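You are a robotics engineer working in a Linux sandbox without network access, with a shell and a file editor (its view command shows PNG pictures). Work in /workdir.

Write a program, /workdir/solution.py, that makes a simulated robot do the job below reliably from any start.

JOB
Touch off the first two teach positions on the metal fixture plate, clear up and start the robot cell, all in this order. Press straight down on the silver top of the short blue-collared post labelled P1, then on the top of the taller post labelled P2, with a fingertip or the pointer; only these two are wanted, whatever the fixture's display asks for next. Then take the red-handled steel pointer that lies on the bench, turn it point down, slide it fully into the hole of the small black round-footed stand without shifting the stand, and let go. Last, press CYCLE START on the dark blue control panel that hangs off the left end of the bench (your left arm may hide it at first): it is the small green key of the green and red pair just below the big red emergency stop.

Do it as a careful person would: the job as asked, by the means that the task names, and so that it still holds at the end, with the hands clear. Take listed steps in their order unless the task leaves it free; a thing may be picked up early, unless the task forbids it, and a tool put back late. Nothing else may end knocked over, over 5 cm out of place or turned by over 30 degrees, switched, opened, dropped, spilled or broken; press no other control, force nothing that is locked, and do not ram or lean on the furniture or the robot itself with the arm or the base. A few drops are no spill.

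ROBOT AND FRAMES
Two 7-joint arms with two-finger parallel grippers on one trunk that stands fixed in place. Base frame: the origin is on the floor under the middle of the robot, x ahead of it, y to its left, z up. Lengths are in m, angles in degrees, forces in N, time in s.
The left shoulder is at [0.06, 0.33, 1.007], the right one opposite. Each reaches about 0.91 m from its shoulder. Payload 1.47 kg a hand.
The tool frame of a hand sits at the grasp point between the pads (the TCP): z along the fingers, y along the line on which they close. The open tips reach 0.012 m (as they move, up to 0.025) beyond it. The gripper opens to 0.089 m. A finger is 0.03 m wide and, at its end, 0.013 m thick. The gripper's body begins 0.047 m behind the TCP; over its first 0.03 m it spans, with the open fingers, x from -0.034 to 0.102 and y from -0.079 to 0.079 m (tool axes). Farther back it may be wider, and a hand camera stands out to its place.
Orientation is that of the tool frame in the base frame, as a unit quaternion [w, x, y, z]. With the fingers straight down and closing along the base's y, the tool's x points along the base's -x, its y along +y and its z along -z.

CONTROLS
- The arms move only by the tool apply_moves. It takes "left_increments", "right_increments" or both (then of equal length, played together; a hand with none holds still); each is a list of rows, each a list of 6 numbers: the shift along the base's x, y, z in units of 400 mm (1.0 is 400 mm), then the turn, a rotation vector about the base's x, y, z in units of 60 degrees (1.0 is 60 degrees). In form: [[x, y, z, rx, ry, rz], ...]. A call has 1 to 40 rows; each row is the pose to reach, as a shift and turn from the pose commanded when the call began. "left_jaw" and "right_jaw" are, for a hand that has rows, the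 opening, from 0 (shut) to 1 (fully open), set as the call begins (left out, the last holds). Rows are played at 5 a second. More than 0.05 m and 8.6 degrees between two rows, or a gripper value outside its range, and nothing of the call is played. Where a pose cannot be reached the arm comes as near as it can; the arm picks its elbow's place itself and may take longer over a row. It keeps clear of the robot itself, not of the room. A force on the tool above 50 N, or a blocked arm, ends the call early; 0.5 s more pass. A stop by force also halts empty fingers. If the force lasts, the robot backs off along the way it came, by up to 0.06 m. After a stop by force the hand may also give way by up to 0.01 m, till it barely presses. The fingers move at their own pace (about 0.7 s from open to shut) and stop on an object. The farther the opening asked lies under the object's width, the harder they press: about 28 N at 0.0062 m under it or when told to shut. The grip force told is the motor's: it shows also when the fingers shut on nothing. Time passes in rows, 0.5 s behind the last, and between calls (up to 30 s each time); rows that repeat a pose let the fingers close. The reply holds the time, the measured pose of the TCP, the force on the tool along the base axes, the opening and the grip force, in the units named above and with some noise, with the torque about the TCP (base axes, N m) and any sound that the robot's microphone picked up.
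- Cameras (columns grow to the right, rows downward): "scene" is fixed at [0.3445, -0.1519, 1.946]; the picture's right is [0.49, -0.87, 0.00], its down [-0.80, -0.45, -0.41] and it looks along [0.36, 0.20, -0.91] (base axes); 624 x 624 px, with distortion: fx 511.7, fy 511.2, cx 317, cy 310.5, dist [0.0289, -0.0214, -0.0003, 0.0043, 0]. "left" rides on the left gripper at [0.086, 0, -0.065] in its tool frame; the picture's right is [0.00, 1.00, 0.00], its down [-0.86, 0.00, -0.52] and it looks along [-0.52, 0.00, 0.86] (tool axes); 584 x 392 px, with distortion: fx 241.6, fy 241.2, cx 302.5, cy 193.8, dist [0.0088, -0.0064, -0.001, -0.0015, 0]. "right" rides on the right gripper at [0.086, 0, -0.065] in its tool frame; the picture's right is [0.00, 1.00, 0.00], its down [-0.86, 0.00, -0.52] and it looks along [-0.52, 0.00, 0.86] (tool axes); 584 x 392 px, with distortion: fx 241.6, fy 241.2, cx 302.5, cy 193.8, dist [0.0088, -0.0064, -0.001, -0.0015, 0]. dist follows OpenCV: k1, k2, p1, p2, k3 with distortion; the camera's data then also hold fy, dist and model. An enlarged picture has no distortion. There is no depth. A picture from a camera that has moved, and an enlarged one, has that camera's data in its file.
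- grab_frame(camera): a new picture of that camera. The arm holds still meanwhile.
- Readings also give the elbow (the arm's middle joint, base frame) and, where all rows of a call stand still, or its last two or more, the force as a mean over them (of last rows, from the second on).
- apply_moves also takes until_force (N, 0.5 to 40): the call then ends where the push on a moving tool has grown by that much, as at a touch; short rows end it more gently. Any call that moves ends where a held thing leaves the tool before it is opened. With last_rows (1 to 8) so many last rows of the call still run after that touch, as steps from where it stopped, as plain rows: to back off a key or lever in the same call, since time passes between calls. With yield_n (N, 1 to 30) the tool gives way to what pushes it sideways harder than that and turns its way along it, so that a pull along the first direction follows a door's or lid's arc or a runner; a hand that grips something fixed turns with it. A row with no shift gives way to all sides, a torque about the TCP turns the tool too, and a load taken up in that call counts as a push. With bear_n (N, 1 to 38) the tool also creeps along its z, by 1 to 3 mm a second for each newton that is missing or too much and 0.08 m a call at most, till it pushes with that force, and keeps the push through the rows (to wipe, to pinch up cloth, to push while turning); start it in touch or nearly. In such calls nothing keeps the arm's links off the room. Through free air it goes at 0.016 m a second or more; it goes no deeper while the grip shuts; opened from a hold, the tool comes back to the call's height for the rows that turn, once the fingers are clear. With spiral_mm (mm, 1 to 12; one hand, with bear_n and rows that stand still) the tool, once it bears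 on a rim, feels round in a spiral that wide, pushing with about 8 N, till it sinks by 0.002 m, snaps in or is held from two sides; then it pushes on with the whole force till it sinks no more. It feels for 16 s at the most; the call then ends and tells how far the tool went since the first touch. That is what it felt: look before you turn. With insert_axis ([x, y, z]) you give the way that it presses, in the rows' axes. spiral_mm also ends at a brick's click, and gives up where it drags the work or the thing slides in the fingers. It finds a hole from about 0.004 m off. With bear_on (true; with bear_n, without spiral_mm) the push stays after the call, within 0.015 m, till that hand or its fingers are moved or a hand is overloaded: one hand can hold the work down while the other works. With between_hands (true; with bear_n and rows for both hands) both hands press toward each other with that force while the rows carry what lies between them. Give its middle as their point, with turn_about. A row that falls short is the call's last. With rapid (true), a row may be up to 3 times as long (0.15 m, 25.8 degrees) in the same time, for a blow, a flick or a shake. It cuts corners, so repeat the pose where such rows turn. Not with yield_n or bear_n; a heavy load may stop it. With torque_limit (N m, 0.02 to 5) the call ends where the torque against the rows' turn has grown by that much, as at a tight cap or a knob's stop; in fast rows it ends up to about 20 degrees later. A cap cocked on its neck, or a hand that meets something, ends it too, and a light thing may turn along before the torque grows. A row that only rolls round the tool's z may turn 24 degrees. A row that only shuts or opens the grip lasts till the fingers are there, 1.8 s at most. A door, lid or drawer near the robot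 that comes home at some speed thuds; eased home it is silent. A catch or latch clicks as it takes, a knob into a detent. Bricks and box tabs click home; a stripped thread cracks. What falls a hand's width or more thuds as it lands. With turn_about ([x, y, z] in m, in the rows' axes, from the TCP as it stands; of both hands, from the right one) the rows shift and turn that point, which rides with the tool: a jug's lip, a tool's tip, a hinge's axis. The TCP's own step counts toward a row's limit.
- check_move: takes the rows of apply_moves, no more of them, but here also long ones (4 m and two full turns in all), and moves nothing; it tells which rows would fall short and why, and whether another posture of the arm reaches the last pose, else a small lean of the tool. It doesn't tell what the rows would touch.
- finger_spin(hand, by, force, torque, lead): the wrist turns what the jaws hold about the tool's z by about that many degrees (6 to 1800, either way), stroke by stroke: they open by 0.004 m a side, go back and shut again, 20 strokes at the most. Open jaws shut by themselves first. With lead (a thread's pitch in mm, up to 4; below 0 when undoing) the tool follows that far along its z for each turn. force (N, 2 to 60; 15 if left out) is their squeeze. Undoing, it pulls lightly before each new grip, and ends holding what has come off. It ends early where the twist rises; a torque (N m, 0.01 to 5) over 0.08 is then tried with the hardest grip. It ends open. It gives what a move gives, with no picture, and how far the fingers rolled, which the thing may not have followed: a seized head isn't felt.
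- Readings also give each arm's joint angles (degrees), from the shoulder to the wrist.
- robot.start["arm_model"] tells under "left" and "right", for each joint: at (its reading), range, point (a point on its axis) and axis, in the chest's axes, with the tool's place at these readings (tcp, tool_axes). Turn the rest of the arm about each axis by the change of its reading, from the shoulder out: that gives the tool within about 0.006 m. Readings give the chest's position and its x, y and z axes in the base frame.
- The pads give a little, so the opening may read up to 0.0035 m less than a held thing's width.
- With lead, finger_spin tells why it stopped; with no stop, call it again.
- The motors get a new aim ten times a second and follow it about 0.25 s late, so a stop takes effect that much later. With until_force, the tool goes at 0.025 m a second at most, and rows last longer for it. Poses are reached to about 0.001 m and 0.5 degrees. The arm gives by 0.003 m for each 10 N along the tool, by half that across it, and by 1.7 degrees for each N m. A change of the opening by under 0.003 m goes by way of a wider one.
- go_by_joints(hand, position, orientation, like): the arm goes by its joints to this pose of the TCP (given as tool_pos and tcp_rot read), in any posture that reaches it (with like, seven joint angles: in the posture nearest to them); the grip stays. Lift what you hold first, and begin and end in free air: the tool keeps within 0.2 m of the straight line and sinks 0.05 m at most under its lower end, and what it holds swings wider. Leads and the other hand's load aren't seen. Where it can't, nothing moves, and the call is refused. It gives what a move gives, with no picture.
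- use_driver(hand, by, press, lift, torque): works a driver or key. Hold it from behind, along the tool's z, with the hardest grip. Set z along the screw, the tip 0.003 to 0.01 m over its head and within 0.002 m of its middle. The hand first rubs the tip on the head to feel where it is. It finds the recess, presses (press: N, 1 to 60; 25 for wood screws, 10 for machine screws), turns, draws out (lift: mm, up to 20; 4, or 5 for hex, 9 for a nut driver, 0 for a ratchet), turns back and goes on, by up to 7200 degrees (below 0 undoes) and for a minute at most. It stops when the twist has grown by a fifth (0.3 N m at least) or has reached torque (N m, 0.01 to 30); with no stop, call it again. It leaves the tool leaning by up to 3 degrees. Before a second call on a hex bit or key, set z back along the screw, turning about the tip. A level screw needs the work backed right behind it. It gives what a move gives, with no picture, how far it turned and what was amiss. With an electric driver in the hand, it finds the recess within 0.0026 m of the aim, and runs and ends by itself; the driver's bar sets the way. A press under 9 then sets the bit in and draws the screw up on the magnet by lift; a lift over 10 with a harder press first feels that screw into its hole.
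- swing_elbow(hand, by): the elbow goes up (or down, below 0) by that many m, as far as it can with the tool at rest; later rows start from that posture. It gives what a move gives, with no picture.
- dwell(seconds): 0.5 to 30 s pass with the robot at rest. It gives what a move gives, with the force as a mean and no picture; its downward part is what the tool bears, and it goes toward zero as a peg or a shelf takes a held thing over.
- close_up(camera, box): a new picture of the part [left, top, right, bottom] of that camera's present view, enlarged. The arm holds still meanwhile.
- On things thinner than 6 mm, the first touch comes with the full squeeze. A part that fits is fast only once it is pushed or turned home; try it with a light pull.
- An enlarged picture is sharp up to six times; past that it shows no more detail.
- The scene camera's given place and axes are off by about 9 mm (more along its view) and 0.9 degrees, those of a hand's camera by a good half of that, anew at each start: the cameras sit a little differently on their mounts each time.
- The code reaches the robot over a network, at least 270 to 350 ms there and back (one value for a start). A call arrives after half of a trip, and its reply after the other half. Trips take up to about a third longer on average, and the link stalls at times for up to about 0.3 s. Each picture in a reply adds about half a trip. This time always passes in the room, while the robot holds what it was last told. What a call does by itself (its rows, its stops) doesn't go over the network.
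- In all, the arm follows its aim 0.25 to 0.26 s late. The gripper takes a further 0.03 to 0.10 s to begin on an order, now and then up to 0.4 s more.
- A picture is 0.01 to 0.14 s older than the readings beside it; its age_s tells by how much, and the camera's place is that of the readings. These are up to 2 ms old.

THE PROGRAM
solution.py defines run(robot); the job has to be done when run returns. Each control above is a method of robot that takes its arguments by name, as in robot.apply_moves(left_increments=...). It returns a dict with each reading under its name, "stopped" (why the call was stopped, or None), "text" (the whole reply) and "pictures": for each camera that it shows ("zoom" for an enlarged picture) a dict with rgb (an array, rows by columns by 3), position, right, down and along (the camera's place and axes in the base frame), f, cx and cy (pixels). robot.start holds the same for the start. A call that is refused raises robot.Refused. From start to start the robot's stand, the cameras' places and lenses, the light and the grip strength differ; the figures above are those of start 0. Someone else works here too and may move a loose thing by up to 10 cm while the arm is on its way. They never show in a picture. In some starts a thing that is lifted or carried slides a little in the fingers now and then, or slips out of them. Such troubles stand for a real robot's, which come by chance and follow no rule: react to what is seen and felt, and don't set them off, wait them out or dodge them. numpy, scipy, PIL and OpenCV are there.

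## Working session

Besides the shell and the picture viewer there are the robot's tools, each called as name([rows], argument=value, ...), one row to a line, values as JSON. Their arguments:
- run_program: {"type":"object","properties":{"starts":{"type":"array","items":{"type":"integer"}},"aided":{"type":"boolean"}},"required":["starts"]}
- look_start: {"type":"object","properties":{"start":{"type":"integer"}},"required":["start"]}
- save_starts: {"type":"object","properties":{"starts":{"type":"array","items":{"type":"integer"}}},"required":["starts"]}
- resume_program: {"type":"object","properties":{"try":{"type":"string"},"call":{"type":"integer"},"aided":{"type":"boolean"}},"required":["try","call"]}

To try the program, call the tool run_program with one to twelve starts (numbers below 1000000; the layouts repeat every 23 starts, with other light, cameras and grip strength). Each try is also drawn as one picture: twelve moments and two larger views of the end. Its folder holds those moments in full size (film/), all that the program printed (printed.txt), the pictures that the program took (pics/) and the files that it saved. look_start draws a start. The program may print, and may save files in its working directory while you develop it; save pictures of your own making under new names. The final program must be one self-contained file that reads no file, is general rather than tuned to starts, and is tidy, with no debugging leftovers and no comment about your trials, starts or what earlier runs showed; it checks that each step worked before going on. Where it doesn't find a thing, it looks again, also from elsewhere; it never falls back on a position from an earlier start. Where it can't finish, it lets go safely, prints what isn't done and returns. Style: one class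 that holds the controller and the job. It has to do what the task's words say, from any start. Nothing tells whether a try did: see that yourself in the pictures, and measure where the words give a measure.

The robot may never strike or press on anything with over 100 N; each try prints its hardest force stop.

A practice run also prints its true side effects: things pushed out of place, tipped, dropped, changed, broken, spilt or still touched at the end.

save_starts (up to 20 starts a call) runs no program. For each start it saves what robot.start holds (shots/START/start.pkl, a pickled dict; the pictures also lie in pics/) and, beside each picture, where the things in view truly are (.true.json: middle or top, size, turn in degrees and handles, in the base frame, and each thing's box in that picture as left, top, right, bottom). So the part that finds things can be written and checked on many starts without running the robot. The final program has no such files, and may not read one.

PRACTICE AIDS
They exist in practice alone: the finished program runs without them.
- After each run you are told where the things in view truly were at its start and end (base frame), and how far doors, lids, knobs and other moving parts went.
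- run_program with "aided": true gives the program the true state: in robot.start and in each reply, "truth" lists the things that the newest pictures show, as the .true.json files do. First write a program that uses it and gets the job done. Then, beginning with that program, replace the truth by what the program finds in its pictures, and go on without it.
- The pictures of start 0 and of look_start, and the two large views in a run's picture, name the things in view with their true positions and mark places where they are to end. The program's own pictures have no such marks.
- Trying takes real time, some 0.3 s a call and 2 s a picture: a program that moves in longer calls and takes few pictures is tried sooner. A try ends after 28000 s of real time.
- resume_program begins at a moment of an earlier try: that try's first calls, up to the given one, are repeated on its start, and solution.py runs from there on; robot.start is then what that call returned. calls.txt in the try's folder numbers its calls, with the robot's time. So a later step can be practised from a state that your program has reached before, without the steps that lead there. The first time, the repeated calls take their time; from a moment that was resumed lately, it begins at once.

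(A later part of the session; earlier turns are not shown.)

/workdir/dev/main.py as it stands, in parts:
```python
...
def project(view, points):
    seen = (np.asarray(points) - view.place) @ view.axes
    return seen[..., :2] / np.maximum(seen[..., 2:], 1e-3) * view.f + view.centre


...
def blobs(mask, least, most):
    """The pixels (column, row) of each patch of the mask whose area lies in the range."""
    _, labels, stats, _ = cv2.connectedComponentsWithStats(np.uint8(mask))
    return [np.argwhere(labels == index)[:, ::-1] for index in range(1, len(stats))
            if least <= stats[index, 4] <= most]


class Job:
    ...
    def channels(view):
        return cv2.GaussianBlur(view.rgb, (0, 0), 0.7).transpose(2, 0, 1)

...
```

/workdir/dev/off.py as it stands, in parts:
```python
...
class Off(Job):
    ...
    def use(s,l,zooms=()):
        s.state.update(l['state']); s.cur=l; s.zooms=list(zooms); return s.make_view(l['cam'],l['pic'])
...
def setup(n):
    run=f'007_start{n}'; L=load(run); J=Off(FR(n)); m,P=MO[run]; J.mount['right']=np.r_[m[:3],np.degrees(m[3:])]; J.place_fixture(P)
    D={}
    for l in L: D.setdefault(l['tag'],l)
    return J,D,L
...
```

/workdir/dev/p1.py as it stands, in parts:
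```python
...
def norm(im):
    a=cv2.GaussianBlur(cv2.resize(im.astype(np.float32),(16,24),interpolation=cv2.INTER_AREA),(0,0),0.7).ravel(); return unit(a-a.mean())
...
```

```bash
cd /workdir; sed -n 420,1000p dev/main.py
```

```text
                self.hold(*pointer)
        if self.held is None:
            self.bad_grasps.add(grasp)
            self.set_jaw('right', GRASP_JAW)
        self.move('right', place + 0.05 * UP, turn, step=0.012)
        return direct

    def hold(self, butt, axis):
        place, turn = self.pose('right')
        self.held = turn.T @ (butt - place), turn.T @ axis

    def held_pointer(self):
        place, turn = self.pose('right')
        return place + turn @ self.held[0], turn @ self.held[1]

    def tip_pose(self, tip, azimuth):
        """The hand's pose that holds the pointer point down at tip, the fingers at a bearing."""
        butt, axis = self.held
        turn = frame(-UP, heading(azimuth)) @ frame(axis, np.array([0.0, 0.0, 1.0])).T
        return tip - turn @ (butt + POINTER_LENGTH * axis), turn

    def free_spot(self):
        """A place in easy reach with bare bench all around it."""
        cells = np.stack(np.meshgrid(np.arange(0.2, 0.8, 0.01), np.arange(-0.55, 0.15, 0.01),
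                                     [self.bench]), -1)[:, :, 0]
        bare = np.zeros(cells.shape[:2], np.uint8)
        for view in self.overviews:
            pixels = project(view, cells)
            bare |= in_picture(view, pixels) & (sample(np.float32(self.wood(view)), pixels) > 0.5)
        bare = cv2.morphologyEx(bare, cv2.MORPH_CLOSE, np.ones((5, 5), np.uint8))
        room = 0.01 * cv2.distanceTransform(np.pad(bare, 1), cv2.DIST_L2, 5)[1:-1, 1:-1]
        room = np.minimum(room, np.linalg.norm(cells - self.stand, axis=2) - 0.04)
        merit = np.minimum(room, 0.13) - 0.2 * np.linalg.norm(cells[..., :2] - EASY_REACH, axis=2)
        return cells[np.unravel_index(merit.argmax(), merit.shape)]

    def lay_down(self):
        """Lay the pointer on a free spot, so that it can be taken anew."""
        spot = self.free_spot()
        butt, axis = self.held
        for azimuth in (80, 60, 100, 40, 20):
            turn = frame(heading(azimuth), -UP) @ frame(axis, np.array([0.0, 0.0, 1.0])).T
            place = spot + HANDLE_RADIUS * UP - turn @ (butt + 0.5 * POINTER_LENGTH * axis)
            if self.travel('right', place + 0.04 * UP, turn, then=place) or self.held is None:
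                break
        if self.held is not None:
            place = self.pose('right')[0]
            for _ in range(6):
                place = place - 0.05 * UP
                if self.move('right', place, step=0.002, until_force=3)['stopped']:
                    break
            self.move('right', self.pose('right')[0] + 0.001 * UP)
        self.set_jaw('right', GRASP_JAW)
        self.bad_grasps.clear()
        self.move('right', self.pose('right')[0] + 0.08 * UP, step=0.015)

    def measure_held(self):
        """Fit the pointer in the hand, its point seen against the black stand."""
        butt, axis = self.held_pointer()
        body = (butt, frame(axis, self.pose('right')[1][:, 1]))
        spread = (0.003, 0.015, 0.015, 15, 2)
        view = self.picture('right')
        body = self.fit([view], POINTER, body, spread, (40, 20, 10, 6, 6), self.redness)
        marks = body[0] + np.linspace(0, POINTER_LENGTH, 4)[:, None] * body[1][:, 2]
        zooms = [self.close_up_of('right', marks[k:k + 2], 22) for k in range(3)]
        grip = body[0] + 0.04 * body[1][:, 2]
        fits = []
        for tilt in (0, -3, 3, -7, 7):
            axes = body[1] @ rotation((tilt, 0, 0))
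            fits.append(self.fit(zooms, POINTER, (grip - 0.04 * axes[:, 2], axes), spread,
                                 (15, 5, 5, 5, 3, 2, 2), self.redness))
        butt, axes = max(fits, key=lambda fit: self.edge_support(zooms, POINTER, fit))
        if self.edge_support(zooms, POINTER, (butt, axes)) < 0.5:
            return False
        self.hold(butt, axes[:, 2])
        return True

    def seen_handle(self, butt, axis):
        """A quick look at the handle. Gives the view, the fit and how well it is borne out."""
        view = self.picture('right')
        body = self.fit([view], POINTER, (butt, frame(axis, self.pose('right')[1][:, 1])),
                        (0.01, 0.01, 0.015, 5, 5), (30, 15, 8, 6, 6), self.redness)
        return view, body, self.support(view, POINTER[:1], body, self.redness)

    def has_slid(self):
        butt, axis = self.held_pointer()
        view, (seen, axes), _ = self.seen_handle(butt, axis)
        ends = np.array([[0.0], [HANDLE_LENGTH]])
        shift = project(view, seen + ends * axes[:, 2]) - project(view, butt + ends * axis)
        return np.abs(shift).max() > 3.5

    def insert(self):
        """Turn the held pointer point down, slide it into the stand and let go.

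        Returns with the pointer still held where it has to be taken anew.
        """
        self.travel('right', *self.tip_pose(self.free_spot() + 0.04 * UP, -30))
        for _ in range(6):
            if self.held is None:
                return
            mouth = self.stand + STAND_HEIGHT * UP
            for azimuth in (-30, -45, -15):
                before = mouth - 0.06 * heading(azimuth)
                if self.travel('right', *self.tip_pose(before + 0.005 * UP, azimuth)):
                    break
                if self.held is None:
                    return
            else:
                return
            if not self.measure_stand(self.stand, least=0.5):
                self.find_stand()
                continue
            if not self.measure_held() or not self.fits_stand(azimuth):
                return
            if self.hover(azimuth) and self.slide_in(azimuth):
                return

    def fits_stand(self, azimuth):
        """Whether the hand stays clear of everything with the pointer at the stand's floor."""
        held, pose = self.held, self.tip_pose(self.stand + STAND_FLOOR * UP, azimuth)
        self.held = None
        room = self.clearance('right', [pose])
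        self.held = held
        return room > 0.004

    def hover(self, azimuth):
        """Bring the point over the hole. Tells whether pointer and stand are as measured."""
        mouth = self.stand + STAND_HEIGHT * UP
        for back in (0.06, 0.0):
            self.move('right', *self.tip_pose(mouth - back * heading(azimuth) + 0.015 * UP, azimuth),
                      step=0.015, swing=4)
            if self.held is None:
                return False
        return (self.measure_stand(self.stand) and not self.has_slid()
                and np.linalg.norm(self.stand + STAND_HEIGHT * UP - mouth) < 0.01)

    def slide_in(self, azimuth):
        """Lower the pointer to the stand's floor and let go. Tells whether it has left the hand."""
        for height, options in ((STAND_HEIGHT + 0.01, dict(step=0.003)),
                                (STAND_HEIGHT + 0.002, dict(step=0.003)),
                                (0.012, dict(step=0.002, until_force=3)),
                                (STAND_FLOOR - 0.008, dict(step=0.0015, until_force=4))):
            pose = self.tip_pose(self.stand + height * UP, azimuth)
            if self.move('right', *pose, **options)['stopped'] or self.held is None:
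                break
        if self.held is not None:
            _, (butt, _), _ = self.seen_handle(*self.held_pointer())
            if butt[2] - POINTER_LENGTH > self.stand[2] + STAND_FLOOR + 0.01:
                self.move('right', *self.tip_pose(self.stand + (STAND_HEIGHT + 0.03) * UP, azimuth),
                          step=0.004)
                return self.held is None
        self.set_jaw('right', 0.6)
        place = self.pose('right')[0]
        self.move('right', place - 0.06 * heading(azimuth) + 0.02 * UP, step=0.015)
        self.move('right', place - 0.1 * heading(azimuth) + 0.05 * UP)
        return True

    def pointer_in_stand(self):
        """Whether the handle is seen upright over the stand, as low as it can go."""
        self.set_jaw('right', GRASP_JAW)
        butt = self.stand + (STAND_FLOOR + POINTER_LENGTH) * UP
        lens = self.camera('right')
        if not in_picture(lens, project(lens, [butt, butt - HANDLE_LENGTH * UP]), 10).all():
            return False
        _, (seen, axes), support = self.seen_handle(butt, -UP)
        return bool(support > 0.6 and axes[2, 2] < -0.97 and abs(seen[2] - butt[2]) < 0.008
                    and np.linalg.norm(seen - butt) < 0.03)

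    # ---------------------------------------------------------------- the control panel

    def start_cycle(self):
        next(self.looks('right', BENCH_LOOKS), None)
        key, way = self.find_start_key()
        turn = frame(way, UP)
        touch = key - FINGERTIP * way
        if not self.travel('left', touch - 0.04 * way, turn, then=touch + 0.008 * way):
            raise RuntimeError('CYCLE START is out of reach')
        clicked = any(self.press('left', touch, way, KEY_STROKE) for _ in range(2))
        self.move('left', touch - 0.2 * way)
        if not clicked:
            raise RuntimeError('CYCLE START did not click')

    def find_start_key(self):
        """The face of the green key below the emergency stop, and the way to press it."""
        for view in self.looks('left', PANEL_LOOKS):
            red, green, blue = self.channels(view)
            yellow = cv2.dilate(np.uint8((np.minimum(red, green) > 1.5 * blue + 15)
                                         & (green > 0.75 * red)), np.ones((7, 7), np.uint8))
            for blob in blobs(self.redness(view) > 0.5, 80, 8000):
                if yellow[blob[:, 1], blob[:, 0]].mean() < 0.04:
                    continue
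                middle, size = blob.mean(0), np.sqrt(len(blob))
                zoom = self.close_up('left', [middle + (0, 1.3 * size)], 2.2 * size)
                for pair in self.key_pairs(zoom):
                    distance = np.linalg.norm(pair.mean(0) - view.place)
                    stop = view.place + rays(view, middle) * distance - pair.mean(0)
                    if 0.04 < stop[2] < 0.12 and np.linalg.norm(stop[:2]) < 0.06:
                        return self.measure_keys(pair)
        raise RuntimeError('CYCLE START was not found')

    def measure_keys(self, pair):
        """Sight both keys from several sides, which also calibrates the left camera."""
        sights = []
        way = unit(np.r_[(pair[0] - self.pose('left')[0])[:2], 0])
        for back, aside, yaw, roll in ((0.17, 0.06, -12, 40), (0.17, -0.05, 14, -40),
                                       (0.13, 0.0, 0, 20), (0.1, 0.0, 0, 0)):
            place = pair[0] - back * way + aside * np.cross(UP, way) - 0.025 * UP
            turn = frame(heading(bearing(way) + yaw), UP) @ rotation((0, 0, roll))
            if not self.travel('left', place, turn):
                continue
            zoom = self.close_up_of('left', pair, 30)
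            for seen in self.key_pairs(zoom):
                if np.linalg.norm(seen - pair, axis=1).max() < 0.04:
                    sights += [(zoom, index, point) for index, point in enumerate(seen)]
                    pair = seen
                    break
        pair = self.calibrate('left', sights, pair, 0.03)
        if pair is None:
            raise RuntimeError('CYCLE START could not be measured')
        square = unit(np.cross(UP, pair[1] - pair[0]))
        square *= np.sign(square @ way)
        return pair[0] - 0.001 * square, square

    def key_pairs(self, view):
        """The places of every green key with a red one beside it, ranged by their size."""
        light = self.channels(view)[:2].max(0)
        mask = np.uint8(light > 0.4 * np.percentile(light, 99.5))
        greens, reds = [], []
        for contour in cv2.findContours(mask, cv2.RETR_LIST, cv2.CHAIN_APPROX_NONE)[0]:
            area = cv2.contourArea(contour)
            if area < 300:
                continue
            middle, sizes, _ = cv2.fitEllipse(contour)
            if abs(area / (np.pi * sizes[0] * sizes[1] / 4) - 1) > 0.05 or sizes[0] < 0.5 * sizes[1]:
                continue
            inside = cv2.drawContours(np.zeros_like(mask), [contour], 0, 1, -1)
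            if mask[inside > 0].mean() < 0.5:
                continue
            red, green, blue = np.median(view.rgb[(inside & mask) > 0], axis=0)
            edge = rays(view, contour[:, 0])
            ray = rays(view, middle)
            half_angle = np.percentile(np.arccos(np.clip(edge @ ray, -1, 1)), 85)
            point = view.place + ray * KEY_DIAMETER / 2 / half_angle
            if green > max(red + 12, blue + 4):
                greens.append(point)
            elif red > 1.25 * max(green, blue):
                reds.append(point)
        pairs = [np.array(pair) for pair in product(greens, reds)]
        return [pair for pair in pairs if np.linalg.norm(pair[0] - pair[1]) < 0.05]

    # ---------------------------------------------------------------- moving

    def call(self, control, **arguments):
        reply = getattr(self.robot, control)(**arguments)
        self.state.update(reply)
        if self.state['right_gripper_width'] < 0.008 or 'left the tool' in reply['text']:
            self.held = None
        return reply

    def pose(self, hand):
        w, x, y, z = self.state[hand + '_tcp_rot']
        return np.array(self.state[hand + '_tool_pos']), Rotation.from_quat([x, y, z, w]).as_matrix()

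    def increment(self, hand, place, turn):
        here, facing = self.pose(hand)
        spin = Rotation.from_matrix(turn @ facing.T).as_rotvec(degrees=True)
        return np.r_[(place - here) / 0.4, spin / 60]

    def move(self, hand, place, turn=None, step=0.04, swing=8, hold=2, **options):
        """Go straight to a pose, by at most step and swing in a row."""
        whole = self.increment(hand, place, self.pose(hand)[1] if turn is None else turn)
        needed = max(0.4 * np.linalg.norm(whole[:3]) / step, 60 * np.linalg.norm(whole[3:]) / swing)
        count = int(np.clip(np.ceil(needed), 1, 40 - hold))
        rows = [(whole * min(1, (row + 1) / count)).tolist() for row in range(count + hold)]
        return self.call('apply_moves', **{hand + '_increments': rows}, **options)

    def set_jaw(self, hand, opening):
        if hand == 'right':
            self.held = None
        if abs(self.state[hand + '_gripper_width'] - opening * FULL_OPENING) > 0.003:
            self.call('apply_moves', **{hand + '_increments': [[0.0] * 6] * 5, hand + '_jaw': opening})

    @staticmethod
    def swing_twist(hand, turn):
        """Lean (as a level vector) and twist of a turn, the twist within the wrist's range."""
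        lean, toward = np.degrees(np.arccos(np.clip(-turn[2, 2], -1, 1))), bearing(turn[:, 2])
        twist = bearing(rotation(lean * heading(toward - 90)).T @ turn[:, 0])
        middle = 20 if hand == 'right' else -20
        return np.r_[lean * heading(toward)[:2], (twist - middle + 180) % 360 - 180 + middle]

    def sweep(self, hand, start, goal, count):
        """Poses from start to goal along which the wrist does not roll through its stop."""
        first, last = self.swing_twist(hand, start[1]), self.swing_twist(hand, goal[1])
< truncated lines 293-296 >
... + part * (goal[0] - start[0]),
                          hand_turn(angles[2], np.linalg.norm(angles[:2]), bearing(angles))))
        return poses

    def travel(self, hand, place, turn, then=None):
        """Go to a pose, over whatever is in the way. Tells whether the hand got there.

        Nothing moves unless the whole way is in reach, and the place then after it.
        """
        start, goal = self.pose(hand), (np.array(place, float), turn)
        angle = np.linalg.norm(self.swing_twist(hand, turn) - self.swing_twist(hand, start[1]))
        for rise in (None, 0.0, 0.03, 0.06, 0.1, 0.15, 0.2):
            ends = [start, goal]
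            if rise is not None:
                ends = [(np.r_[p[:2], max(start[0][2], goal[0][2]) + rise], t) for p, t in ends]
            if self.clearance(hand, self.sweep(hand, *ends, 24)) < 0.012:
                continue
            route = self.sweep(hand, *ends, int(angle // 70) + 1)
            route = route[1:] if rise is None else route + [goal]
            if self.in_reach(hand, route + ([] if then is None else [(then, turn)])):
                return self.follow(hand, route)
            if rise:
                break
        return False

    def in_reach(self, hand, poses):
        rows = [np.zeros(6)]
        for pose in poses:
            row = self.increment(hand, *pose)
            other = np.r_[row[:3], row[3:] * (1 - 6 / max(np.linalg.norm(row[3:]), 1e-6))]
            rows.append(min(row, other, key=lambda option: np.linalg.norm(option - rows[-1])))
        reply = self.robot.check_move(**{hand + '_increments': [row.tolist() for row in rows[1:]]})
        return 'fall short' not in reply['text']

    def follow(self, hand, route):
        pace = dict(step=0.025, swing=5) if hand == 'right' and self.held is not None else {}
        for pose in route + [route[-1]] * 2:
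            error = self.increment(hand, *pose)
            if np.linalg.norm(error[:3]) < 0.004 / 0.4 and np.linalg.norm(error[3:]) < 1.5 / 60:
                continue
            if self.move(hand, *pose, **pace)['stopped']:
                return False
        return np.linalg.norm(self.pose(hand)[0] - route[-1][0]) < 0.006

    def hand_points(self, hand):
        """Points on the surface of a hand and of what it holds, in its tool frame."""
        opening = self.state[hand + '_gripper_width'] / FULL_OPENING
        points = list(product(*CAMERA_BRACKET))
        for z in np.r_[np.linspace(-0.28, -0.12, 7), np.linspace(-0.1, 0.024, 12)]:
            low, high, shut, wide = [np.interp(z, HAND_SECTIONS[:, 0], column)
                                     for column in HAND_SECTIONS.T[1:]]
            half = shut + opening * (wide - shut)
            points += product((low, high), np.linspace(-half, half, 7), (z,))
            points += product(np.linspace(low, high, 5)[1:-1], (-half, half), (z,))
        if hand == 'right' and self.held is not None:
            points += [self.held[0] + along * self.held[1]
                       for along in np.linspace(0, POINTER_LENGTH, 12)]
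        return np.array(points)

    def clearance(self, hand, poses, floor=None):
        """The least gap between a hand at these poses and the bench, fixture and stand.

        The fingertips may come near whatever lies wholly below the height floor.
        """
        if self.tops is None:
            return np.inf
        local = self.hand_points(hand)
        points = np.array([place + local @ turn.T for place, turn in poses])
        points = (points - self.tops[0]) @ self.fixture
        level = self.bench - self.tops[0][2]
        solids = [*FIXTURE, (0, 0, level - 1, level, 2, 2, 0)]
        if self.stand is not None:
            x, y, _ = (self.stand - self.tops[0]) @ self.fixture
            solids += [(x, y, level, level + piece[-1][0], 0, 0, piece[0][1]) for piece in STAND]
        least = np.inf
        for x, y, bottom, top, half_x, half_y, rounding in solids:
            beneath = floor is not None and top + self.tops[0][2] < floor
            some = points[:, local[:, 2] < -0.01] if beneath else points
            aside = np.linalg.norm(np.maximum(np.abs(some[..., :2] - (x, y)) - (half_x, half_y), 0),
                                   axis=-1) - rounding
            above = np.maximum(bottom - some[..., 2], some[..., 2] - top)
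            least = min(least, np.hypot(np.maximum(aside, 0), np.maximum(above, 0)).min())
        return least

    # ---------------------------------------------------------------- taking pictures

    def looks(self, hand, poses, here_first=False):
        """Pictures from each of these poses that the hand can get to."""
        if here_first:
            yield self.picture(hand)
        for place, turn in poses:
            if self.travel(hand, place, hand_turn(*turn)):
                yield self.picture(hand)

    def make_view(self, hand, picture):
        """A picture without distortion, with its camera where the calibration puts it."""
        rgb, f = np.asarray(picture['rgb']), picture['f']
        if np.any(picture.get('dist')):
            given = np.array([[f, 0, picture['cx']], [0, picture.get('fy', f), picture['cy']],
                              [0, 0, 1]])
            square = given.copy()
            square[1, 1] = f
            rgb = cv2.undistort(rgb, given, np.array(picture['dist']), None, square)
        axes = np.column_stack([picture['right'], picture['down'], picture['along']])
        view = SimpleNamespace(rgb=np.float32(rgb), f=f, place=np.array(picture['position']),
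                               axes=Rotation.from_matrix(axes).as_matrix(),
                               centre=np.array([picture['cx'], picture['cy']]))
        return self.remounted(view, self.mount[hand])

    @staticmethod
    def remounted(view, mount):
        moved = SimpleNamespace(**vars(view))
        moved.place, moved.axes = view.place + view.axes @ mount[:3], view.axes @ rotation(mount[3:])
        return moved

    def camera(self, hand):
        """The geometry of a hand's camera as it stands now."""
        place, turn = self.pose(hand)
        lens = SimpleNamespace(**vars(self.lens[hand]))
        lens.place, lens.axes = place + turn @ lens.place, turn @ lens.axes
        return self.remounted(lens, self.mount[hand])

    def picture(self, hand):
        return self.make_view(hand, self.call('grab_frame', camera=hand)['pictures'][hand])

    def close_up(self, hand, pixels, margin):
        """An enlarged picture that takes in these pixels with a margin."""
        size = np.array(self.lens[hand].rgb.shape[1::-1])
        pixels = np.clip(pixels, 0, size)
        low, high = pixels.min(0) - margin, pixels.max(0) + margin
        half = size * np.clip(((high - low) / size).max(), 1 / 6, 1) / 2
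        middle = np.clip((low + high) / 2, half, size - half)
        box = [int(round(edge)) for edge in np.r_[middle - half, middle + half]]
        return self.make_view(hand, self.call('close_up', camera=hand, box=box)['pictures']['zoom'])

    def close_up_of(self, hand, points, margin):
        return self.close_up(hand, project(self.camera(hand), points), margin)

    def calibrate(self, hand, sights, points, range_error):
        """Adjust the camera's mount and the sighted points together. None if they disagree.

        A sight is a view, the index of a point, and where that view alone puts the point.
        """
        if any(sum(sight[1] == index for sight in sights) < 3 for index in range(len(points))):
            return None

        def misfit(x):
            errors = [x[:3] / 0.005, x[3:6] / 0.6, x[6:7] / 0.05]
            for view, index, alone in sights:
                point, moved = x[7 + 3 * index:10 + 3 * index], self.remounted(view, x[:6])
                distance = np.linalg.norm(point - moved.place)
                errors.append((project(moved, point) - project(view, alone))
                              * distance / view.f / 0.0002)
                errors.append([(distance / np.linalg.norm(alone - view.place) - 1 - x[6])
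                               / range_error])
            return np.concatenate(errors)

        result = least_squares(misfit, np.r_[np.zeros(7), np.ravel(points)], x_scale='jac')
        if np.sqrt(np.mean(result.fun ** 2)) > 4:
            return None
        self.mount[hand] = self.mount[hand] + result.x[:6]
        return result.x[7:].reshape(-1, 3)

    # ---------------------------------------------------------------- reading pictures

    @staticmethod
    def channels(view):
        return cv2.GaussianBlur(view.rgb, (0, 0), 0.7).transpose(2, 0, 1)

    def redness(self, view):
        red, green, _ = self.channels(view)
        return np.clip(((red - green) / (red + green + 12) - 0.2) / 0.25, 0, 1)

    def wood(self, view):
        red, green, blue = self.channels(view)
        warmth = (red - blue) / (red + blue + 10)
        return (red > green) & (green > blue) & (red > 50) & (warmth > 0.1) & (warmth < 0.45)

    def darkness(self, view):
        """1 on black things, 0 on what is nearly as bright as the bench."""
        red, wood = self.channels(view)[0], self.wood(view)
        bench = np.median(red[wood]) if wood.any() else 120
        return np.clip((0.7 - red / bench) / 0.4, 0, 1)

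    @staticmethod
    def on_level(view, pixels, height):
        ways = rays(view, pixels)
        return view.place + ways * (height - view.place[2]) / np.minimum(ways[..., 2:], -1e-3)

    def rings(self, view):
        """The middles of the rings engraved on the posts' tops, ranged by their size."""
        grey = self.channels(view).mean(0)
        ground = cv2.morphologyEx(grey, cv2.MORPH_CLOSE,
                                  cv2.getStructuringElement(cv2.MORPH_ELLIPSE, (11, 11)))
        ink = 1 - grey / (ground + 1)
        tops = []
        for blob in [blob for level in (0.12, 0.2, 0.3) for blob in blobs(ink > level, 80, 8000)]:
            ways = rays(view, blob)
            if ways[:, 2].max() > -0.2:
                continue
            flat, weight = ways[:, :2] / -ways[:, 2:], ink[blob[:, 1], blob[:, 0]]
            terms = np.linalg.lstsq(np.c_[2 * flat, np.ones(len(flat))] * weight[:, None],
                                    (flat ** 2).sum(1) * weight, rcond=None)[0]
            middle = terms[:2]
            radius = np.sqrt(terms[2] + middle @ middle)
            sectors = np.unique(np.floor(np.arctan2(*(flat - middle).T) * 12 / np.pi))
            if np.linalg.norm(flat - middle, axis=1).std() < 0.05 * radius and len(sectors) >= 20:
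                top = view.place + np.r_[middle, -1] * RING_RADIUS / radius
                if all(np.linalg.norm(project(view, top) - project(view, other)) > 10
                       for other in tops):
                    tops.append(top)
        return tops

    @staticmethod
    def signature(image):
        small = cv2.resize(np.float32(image), (16, 24), interpolation=cv2.INTER_AREA)
        small = cv2.GaussianBlur(small, (0, 0), 0.7).ravel()
        return unit(small - small.mean() + 1e-9)

    def draw_digit(self, strokes):
        lines = [np.int32(np.array(stroke) * (64, 96)) for stroke in strokes]
        return self.signature(cv2.polylines(np.zeros((96, 64), np.uint8), lines, False, 255, 15))

    def read_label(self, view, top):
        """The digit after the P inside the ring on a post's top, or None."""
        across, down = np.meshgrid(*[np.linspace(-1, 1, 97)] * 2)
        inside = np.hypot(across, down) < 0.88
        best = (0.75, None)
        for angle in range(-40, 41, 10):
            points = top + RING_RADIUS * (across[..., None] * heading(angle - 90)
                                          - down[..., None] * heading(angle))
            patch = sample(view.rgb.mean(2), project(view, points))
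            dark, bright = np.percentile(patch[inside], [4, 60])
            ink = np.clip((bright - patch) / (bright - dark + 1e-6), 0, 1) * inside
            letters = blobs(ink > 0.5, 100, 3000)
            if len(letters) == 2:
                last = max(letters, key=lambda letter: letter[:, 0].mean())
                (left, upper), (right, lower) = last.min(0), last.max(0) + 1
                seen = self.signature(ink[upper:lower, left:right])
                best = max(best, *[(seen @ drawn, digit) for digit, drawn in self.digits.items()],
                           key=lambda match: match[0])
        return best[1]

    @staticmethod
    def outline(view, shape, body):
        """Points of a turned part on its outline (in its own axes), and their normals in view."""
        origin, axes = body
        angles = np.linspace(0, 2 * np.pi, 96, endpoint=False)
        circle = np.c_[np.cos(angles), np.sin(angles), 0 * angles]
        hulls, edges = [], []
        for piece in shape:
            local = np.concatenate([radius * circle + along * UP for along, radius in piece])
            pixels = project(view, origin + local @ axes.T)
            corners = cv2.convexHull(np.float32(pixels), returnPoints=False).ravel()
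            corners = np.r_[corners, corners[0]]
            sides = np.diff(pixels[corners], axis=0)
            arc = np.r_[0, np.cumsum(np.linalg.norm(sides, axis=1))]
            marks = np.linspace(0, arc[-1], int(np.clip(arc[-1] / 4, 40, 300)), endpoint=False)
            points = np.column_stack([np.interp(marks, arc, column) for column in local[corners].T])
            normals = unit(sides[np.searchsorted(arc, marks, 'right') - 1, ::-1] * (1, -1))
            hulls.append(np.float32(pixels[corners]))
            edges.append((points, normals))
        for index, (points, normals) in enumerate(edges):
            outside = project(view, origin + points @ axes.T) + normals
            free = [all(cv2.pointPolygonTest(hull, tuple(map(float, pixel)), False) < 0
                        for hull in hulls[:index] + hulls[index + 1:]) for pixel in outside]
            edges[index] = points[free], normals[free]
        if shape is POINTER:
            facing = circle[circle @ unit((view.place - origin) @ axes * (1, 1, 0)) > 0.6][::2]
            seam = 0.0085 * facing + HANDLE_LENGTH * UP
            onward = np.diff(project(view, origin + np.array([seam, seam + 0.001 * UP]) @ axes.T),
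                             axis=0)[0]
            edges.append((seam, unit(onward)))
        points, normals = [np.concatenate(column) for column in zip(*edges)]
        seen = in_picture(view, project(view, origin + points @ axes.T))
        return points[seen], normals[seen]

    def edges_near(self, view, shape, body, image, reach):
        """For each point of the outline, the strongest edge within reach along its normal.

        In a colour image any edge counts, in a grey one only a fall from inside to outside.
        """
        points, normals = self.outline(view, shape, body)
        if not len(points):
            return points, normals, np.zeros(0), np.zeros(0, bool)
        offsets = np.arange(-reach - 1, reach + 1.01, 0.5)
```

```bash
cd /workdir; sed -n 1000,1060p dev/main.py; sed -n 705,720p dev/main.py; cat dev/off.py; ls runs; ls runs/007*; cat mont.py show.py
```

```text
        offsets = np.arange(-reach - 1, reach + 1.01, 0.5)
        pixels = project(view, body[0] + points @ body[1].T)
        profile = sample(image, pixels[:, None] + offsets[:, None] * normals[:, None])
        fall, offsets = profile[:, :-4] - profile[:, 4:], offsets[2:-2]
        fall = np.linalg.norm(fall, axis=2) / 60 if image.ndim == 3 else fall
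        peak, where = fall.max(1, keepdims=True), offsets[fall.argmax(1), None]
        weight = (np.maximum(fall - peak / 2, 0) + 1e-9) * (np.abs(offsets - where) < 2.1)
        return points, normals, weight @ offsets / weight.sum(1), peak[:, 0] > 0.2

    def fit(self, views, shape, guess, spread, reaches, tint):
        """Move a turned part until its outline lies on the edges in the views.

        spread is how far it may shift along, and turn about, its own axes (0 holds it fast).
        Far searches go by tint, the part's colour; near ones by any edge.
        """
        def placed(x):
            x = x * spread
            return guess[0] + guess[1] @ x[:3], guess[1] @ rotation((x[3], x[4], 0))

        def misfit(x):
            origin, axes = placed(x)
            return np.concatenate([x] + [((project(view, origin + points @ axes.T) - found)
                                          * normals).sum(1)
                                         for view, points, normals, found in matches])

        x = np.zeros(5)
        tints = [tint(view) for view in views]
        for reach in reaches:
            matches, body = [], placed(x)
            for view, tinted in zip(views, tints):
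                points, normals, offsets, strong = self.edges_near(
                    view, shape, body, tinted if reach > 5 else view.rgb, reach)
                found = project(view, body[0] + points @ body[1].T) + offsets[:, None] * normals
                matches.append((view, points[strong], normals[strong], found[strong]))
            x = least_squares(misfit, x, loss='cauchy', f_scale=max(0.5, reach / 4), max_nfev=25).x
        return placed(x)

    def support(self, view, shape, body, tint):
        """The share of the outline with the part's colour just inside it and not outside."""
        _, _, _, strong = self.edges_near(view, shape, body, tint(view), 2)
        return strong.sum() / max(len(strong), 40)

    def edge_support(self, views, shape, body):
        """The share of the outline that lies right on an edge."""
        hits = []
        for view in views:
            _, _, offsets, strong = self.edges_near(view, shape, body, view.rgb, 3)
            hits += list(strong & (np.abs(offsets) < 1))
        return sum(hits) / max(len(hits), 40)


def run(robot):
    Job(robot).run()
        twist = bearing(rotation(lean * heading(toward - 90)).T @ turn[:, 0])
        middle = 20 if hand == 'right' else -20
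        return np.r_[lean * heading(toward)[:2], (twist - middle + 180) % 360 - 180 + middle]

    def sweep(self, hand, start, goal, count):
        """Poses from start to goal along which the wrist does not roll through its stop."""
        first, last = self.swing_twist(hand, start[1]), self.swing_twist(hand, goal[1])
        poses = []
        for part in np.linspace(0, 1, count + 1):
            angles = first + part * (last - first)
            poses.append((start[0] + part * (goal[0] - start[0]),
                          hand_turn(angles[2], np.linalg.norm(angles[:2]), bearing(angles))))
        return poses

    def travel(self, hand, place, turn, then=None):
        """Go to a pose, over whatever is in the way. Tells whether the hand got there.
import sys; sys.path[:0]=['/workdir','/workdir/dev']
import pickle,time,numpy as np
from main import *
from show import load
np.set_printoptions(precision=4,suppress=True,linewidth=200)
MO=pickle.load(open('/workdir/dev/mounts.pkl','rb'))
class FR:
    Refused=KeyError
    def __init__(s,n): s.start=pickle.load(open(f'/workdir/shots/{n}/start.pkl','rb'))
class Off(Job):
    """close-ups are cut from logged pictures"""
    def use(s,l,zooms=()):
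        s.state.update(l['state']); s.cur=l; s.zooms=list(zooms); return s.make_view(l['cam'],l['pic'])
    def picture(s,hand): return s.make_view(hand,s.cur['pic'])
    def close_up(s,hand,pixels,margin):
        s.asked=(np.array(pixels),margin)
        return s.make_view(hand,(s.zooms.pop(0) if s.zooms else s.cur)['pic'])
def truth(l,name,key='centre'):
    t=[t for t in l['state']['truth'] if t['name']==name and key in t]; return t[0] if t else None
def setup(n):
    run=f'007_start{n}'; L=load(run); J=Off(FR(n)); m,P=MO[run]; J.mount['right']=np.r_[m[:3],np.degrees(m[3:])]; J.place_fixture(P)
    D={}
    for l in L: D.setdefault(l['tag'],l)
    return J,D,L
if __name__=='__main__':
  for n in range(2,10):
    J,D,L=setup(n); print('==',n); t0=time.time()
    for tag in('surveyA','surveyB'):
        v=J.use(D[tag]); r,g,b=J.channels(v); C=[x.mean(0) for x in blobs((b-r)/(b+r+20)>0.25,25,1500)]; C.sort(key=lambda at:np.linalg.norm(at-v.centre))
        print(' collars',len(C),[(int(np.argmin(d)),round(min(d))) for d in [[np.linalg.norm(c-project(v,P)) for c in C] for P in J.tops]],end=''); J.overviews.append(v)
    print(' labels',[[J.read_label(v,t) for t in J.rings(v)] for v in [J.use(D[k]) for k in D if k.startswith('read')]],'lit',[J.use(D[k]) and J.collar_lit(J.tops[0]) for k in('cal3_one','cal3_two','lit_one','lit_two')])
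    S=np.array(truth(D['benchA'],'pointer stand','top')['top'])-0.004*UP
    for tag,z in(('benchA','standA'),('benchB','standB'),('near','near0'),('hover','hoverz')):
        if tag not in D or (n>6 and tag[0]!='b'): continue
        v=J.use(D[tag],[D[z]]); J.stand=None
        if tag[0]=='b':
            J.looks=lambda *a,**k:[v]
            try: J.find_stand()
            except RuntimeError as e: print(e)
        else: J.measure_stand(S+[.003,-.002,0.001],0.3)
        if J.stand is not None: print(' ',tag,((J.stand-S)*1000).round(1),round(J.support(J.make_view('right',D[z]['pic']),STAND,(J.stand,np.eye(3)),J.darkness),2),end='')
    J.stand=S; print(' spot',J.free_spot())
    for tag,z in(('benchA','ptrA'),('benchB',None),('pre','prez'),('pre2',None)):
        v=J.use(D[tag],[D[z]] if z else []); t=truth(D[tag],'teach pointer'); p=J.spot_pointer(v)
        print(' ',tag,None if p is None else (((p[0]+p[1]*0.0725-t['centre'])*1000).round(1).tolist(),round(bearing(p[1])-90-t['yaw']),round(p[1][2],2)),end='')
    print()
    if n<7:
        for pert in((0,0,0),(.008,.004,8),(-.006,-.005,-10)):
            J.use(D['near'],[D['near2'],D['near1'],D['near0']]); t=truth(D['near'],'teach pointer'); C=np.array(t['centre']); R=J.pose('right')[1]
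            ax=rotation(R[:,1]*pert[2])@-UP; J.hold(C+0.03*UP-0.0425*ax+pert[0]*UP+pert[1]*heading(-30),ax); ok=J.measure_held(); b,a=J.held_pointer()
            print('  held',ok,((b+a*.145-C+.0725*UP)*1000).round(1),np.degrees(a[:2]).round(1),end='')
        J.use(D['hover']); print(' slid',J.has_slid(),end=' ')
        J.use(D['seated']); print('seated',((J.seen_handle(*J.held_pointer())[1][0][2]-.999)*1000).round(1),end=' ')
        J.use(D['after2']); J.set_jaw=lambda *a:None; print('in',J.pointer_in_stand(),J.seen_handle(S+.149*UP,-UP)[2])
    K=np.array(truth(D['key2'],'cycle start key')['handles'][0]); sights=[]
    for k in('lookz','key0','key1','key2'):
        v=J.use(D[k]); pr=J.key_pairs(v); print(' ',k,[((p[0]-K)*1000).round().tolist() for p in pr],end='')
        if pr: sights+=[(v,i,q) for i,q in enumerate(pr[0])]; last=pr[0]
    P=J.calibrate('left',sights,last,0.03); print(' cal',None if P is None else (((P[0]-K)*1000).round(1),round(bearing(np.cross(UP,P[1]-P[0])),1)),J.mount['left'][:3]*1000,round(time.time()-t0,1))
003_start0
004_start0
005_start1
006_start0
007_start2
007_start3
007_start4
007_start5
007_start6
007_start7
007_start8
007_start9
008_start0
runs/007_start2:
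calls.txt
film
film.png
log.pkl
pics
printed.txt
solution.py

runs/007_start3:
calls.txt
film
film.png
log.pkl
pics
printed.txt
solution.py

runs/007_start4:
calls.txt
film
film.png
log.pkl
pics
printed.txt
solution.py

runs/007_start5:
calls.txt
film
film.png
log.pkl
pics
printed.txt
solution.py

runs/007_start6:
calls.txt
film
film.png
log.pkl
pics
printed.txt
solution.py

runs/007_start7:
calls.txt
film
film.png
log.pkl
pics
printed.txt
solution.py

runs/007_start8:
calls.txt
film
film.png
log.pkl
pics
printed.txt
solution.py

runs/007_start9:
calls.txt
film
film.png
log.pkl
pics
printed.txt
solution.py
import sys
from PIL import Image, ImageDraw
def mont(files,out,cols,scale=1.0,labels=None):
    ims=[Image.open(f).convert('RGB') if isinstance(f,str) else f for f in files]
    ims=[i.resize((int(i.width*scale),int(i.height*scale)),Image.LANCZOS) for i in ims]
    w=max(i.width for i in ims);h=max(i.height for i in ims)
    M=Image.new('RGB',(w*cols,h*((len(ims)+cols-1)//cols)))
    for k,i in enumerate(ims):
        M.paste(i,(k%cols*w,k//cols*h))
        lab=labels[k] if labels else (files[k][-40:] if isinstance(files[k],str) else str(k))
        ImageDraw.Draw(M).text((k%cols*w+3,k//cols*h+3),str(lab),fill=(255,255,0))
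    M.save(out)
if __name__=='__main__':
    mont(sys.argv[4:],sys.argv[1],int(sys.argv[2]),float(sys.argv[3]))
import pickle,sys,glob
from mont import mont
from PIL import Image
def load(run): return pickle.load(open(glob.glob(f'/workdir/runs/{run}*/log.pkl')[0],'rb'))
if __name__=='__main__':
    k=[(r,l) for r in sys.argv[1].split(',') for l in load(r) if l['tag'] in sys.argv[2].split(',')]
    mont([Image.fromarray(l['pic']['rgb']) for r,l in k],'v/a.png',int(sys.argv[3]),float(sys.argv[4]),[r+l['tag'] for r,l in k])
```

```bash
cd /workdir; cat > dev/o3.py <<'E'
from off import *
import cv2
for n in range(2,10):
    J,D,L=setup(n); print('==',n)
    for tag in('surveyA','surveyB'):
        v=J.use(D[tag]); r,g,b=J.channels(v); bl=(b-r)/(b+r+20)
        med=cv2.medianBlur(np.uint8(np.clip(bl*127+128,0,255)),21)/127.-128/127
        for name,m,a in(('abs8',bl>0.25,8),('abs.2',bl>0.2,8),('loc',(bl>0.17)&(bl-med>0.1),10),('loc2',(bl>0.2)&(bl-med>0.12),8)):
            C=[x.mean(0) for x in blobs(m,a,1500)]; C.sort(key=lambda at:np.linalg.norm(at-v.centre))
            print('  ',name,len(C),[(int(np.argmin(d)),round(min(d))) for d in [[np.linalg.norm(c-project(v,P)) for c in C] for P in J.tops]],end='')
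        print()
E
python3 dev/o3.py; python3 show.py 007_start3,007_start5 surveyA,surveyB 2 1.0
```

```text
== 2
   abs8 19 [(0, 10), (2, 13)]   abs.2 11 [(0, 10), (2, 13)]   loc 18 [(0, 9), (2, 13)]   loc2 19 [(0, 10), (2, 13)]
   abs8 11 [(2, 10), (4, 14)]   abs.2 9 [(2, 9), (4, 14)]   loc 23 [(3, 9), (5, 14)]   loc2 19 [(2, 9), (4, 14)]
== 3
   abs8 20 [(0, 10), (3, 14)]   abs.2 9 [(0, 10), (3, 14)]   loc 18 [(0, 10), (4, 13)]   loc2 16 [(0, 10), (3, 14)]
   abs8 12 [(1, 10), (4, 14)]   abs.2 9 [(1, 10), (4, 14)]   loc 20 [(2, 10), (5, 14)]   loc2 17 [(1, 10), (4, 14)]
== 4
   abs8 14 [(0, 11), (2, 14)]   abs.2 12 [(0, 11), (2, 14)]   loc 19 [(0, 10), (2, 14)]   loc2 18 [(0, 11), (2, 14)]
   abs8 8 [(0, 57), (2, 13)]   abs.2 9 [(0, 9), (3, 13)]   loc 17 [(0, 9), (3, 13)]   loc2 17 [(0, 9), (3, 13)]
== 5
   abs8 11 [(0, 9), (2, 13)]   abs.2 13 [(0, 9), (3, 13)]   loc 20 [(0, 9), (3, 14)]   loc2 20 [(0, 9), (3, 13)]
   abs8 13 [(2, 8), (4, 13)]   abs.2 14 [(3, 8), (5, 14)]   loc 23 [(3, 8), (6, 14)]   loc2 23 [(3, 9), (5, 14)]
== 6
   abs8 14 [(0, 9), (3, 13)]   abs.2 13 [(0, 9), (4, 12)]   loc 20 [(0, 9), (4, 13)]   loc2 19 [(0, 9), (4, 12)]
   abs8 10 [(1, 9), (4, 13)]   abs.2 14 [(2, 9), (5, 13)]   loc 22 [(2, 9), (6, 13)]   loc2 20 [(2, 9), (5, 13)]
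== 7
   abs8 10 [(0, 10), (2, 14)]   abs.2 11 [(0, 10), (2, 14)]   loc 19 [(0, 10), (3, 14)]   loc2 18 [(0, 10), (2, 14)]
   abs8 10 [(0, 9), (3, 13)]   abs.2 9 [(0, 9), (3, 13)]   loc 20 [(0, 9), (4, 14)]   loc2 17 [(0, 9), (3, 13)]
== 8
   abs8 23 [(0, 10), (2, 14)]   abs.2 12 [(0, 10), (2, 14)]   loc 20 [(0, 10), (3, 14)]   loc2 19 [(0, 10), (2, 14)]
   abs8 11 [(2, 9), (4, 13)]   abs.2 10 [(2, 9), (4, 13)]   loc 22 [(3, 9), (5, 14)]   loc2 19 [(2, 9), (4, 13)]
== 9
   abs8 14 [(0, 10), (3, 14)]   abs.2 10 [(0, 10), (3, 14)]   loc 19 [(0, 10), (3, 14)]   loc2 16 [(0, 10), (3, 14)]
   abs8 11 [(1, 9), (4, 14)]   abs.2 11 [(1, 9), (4, 14)]   loc 23 [(2, 9), (5, 13)]   loc2 18 [(1, 9), (4, 14)]
```

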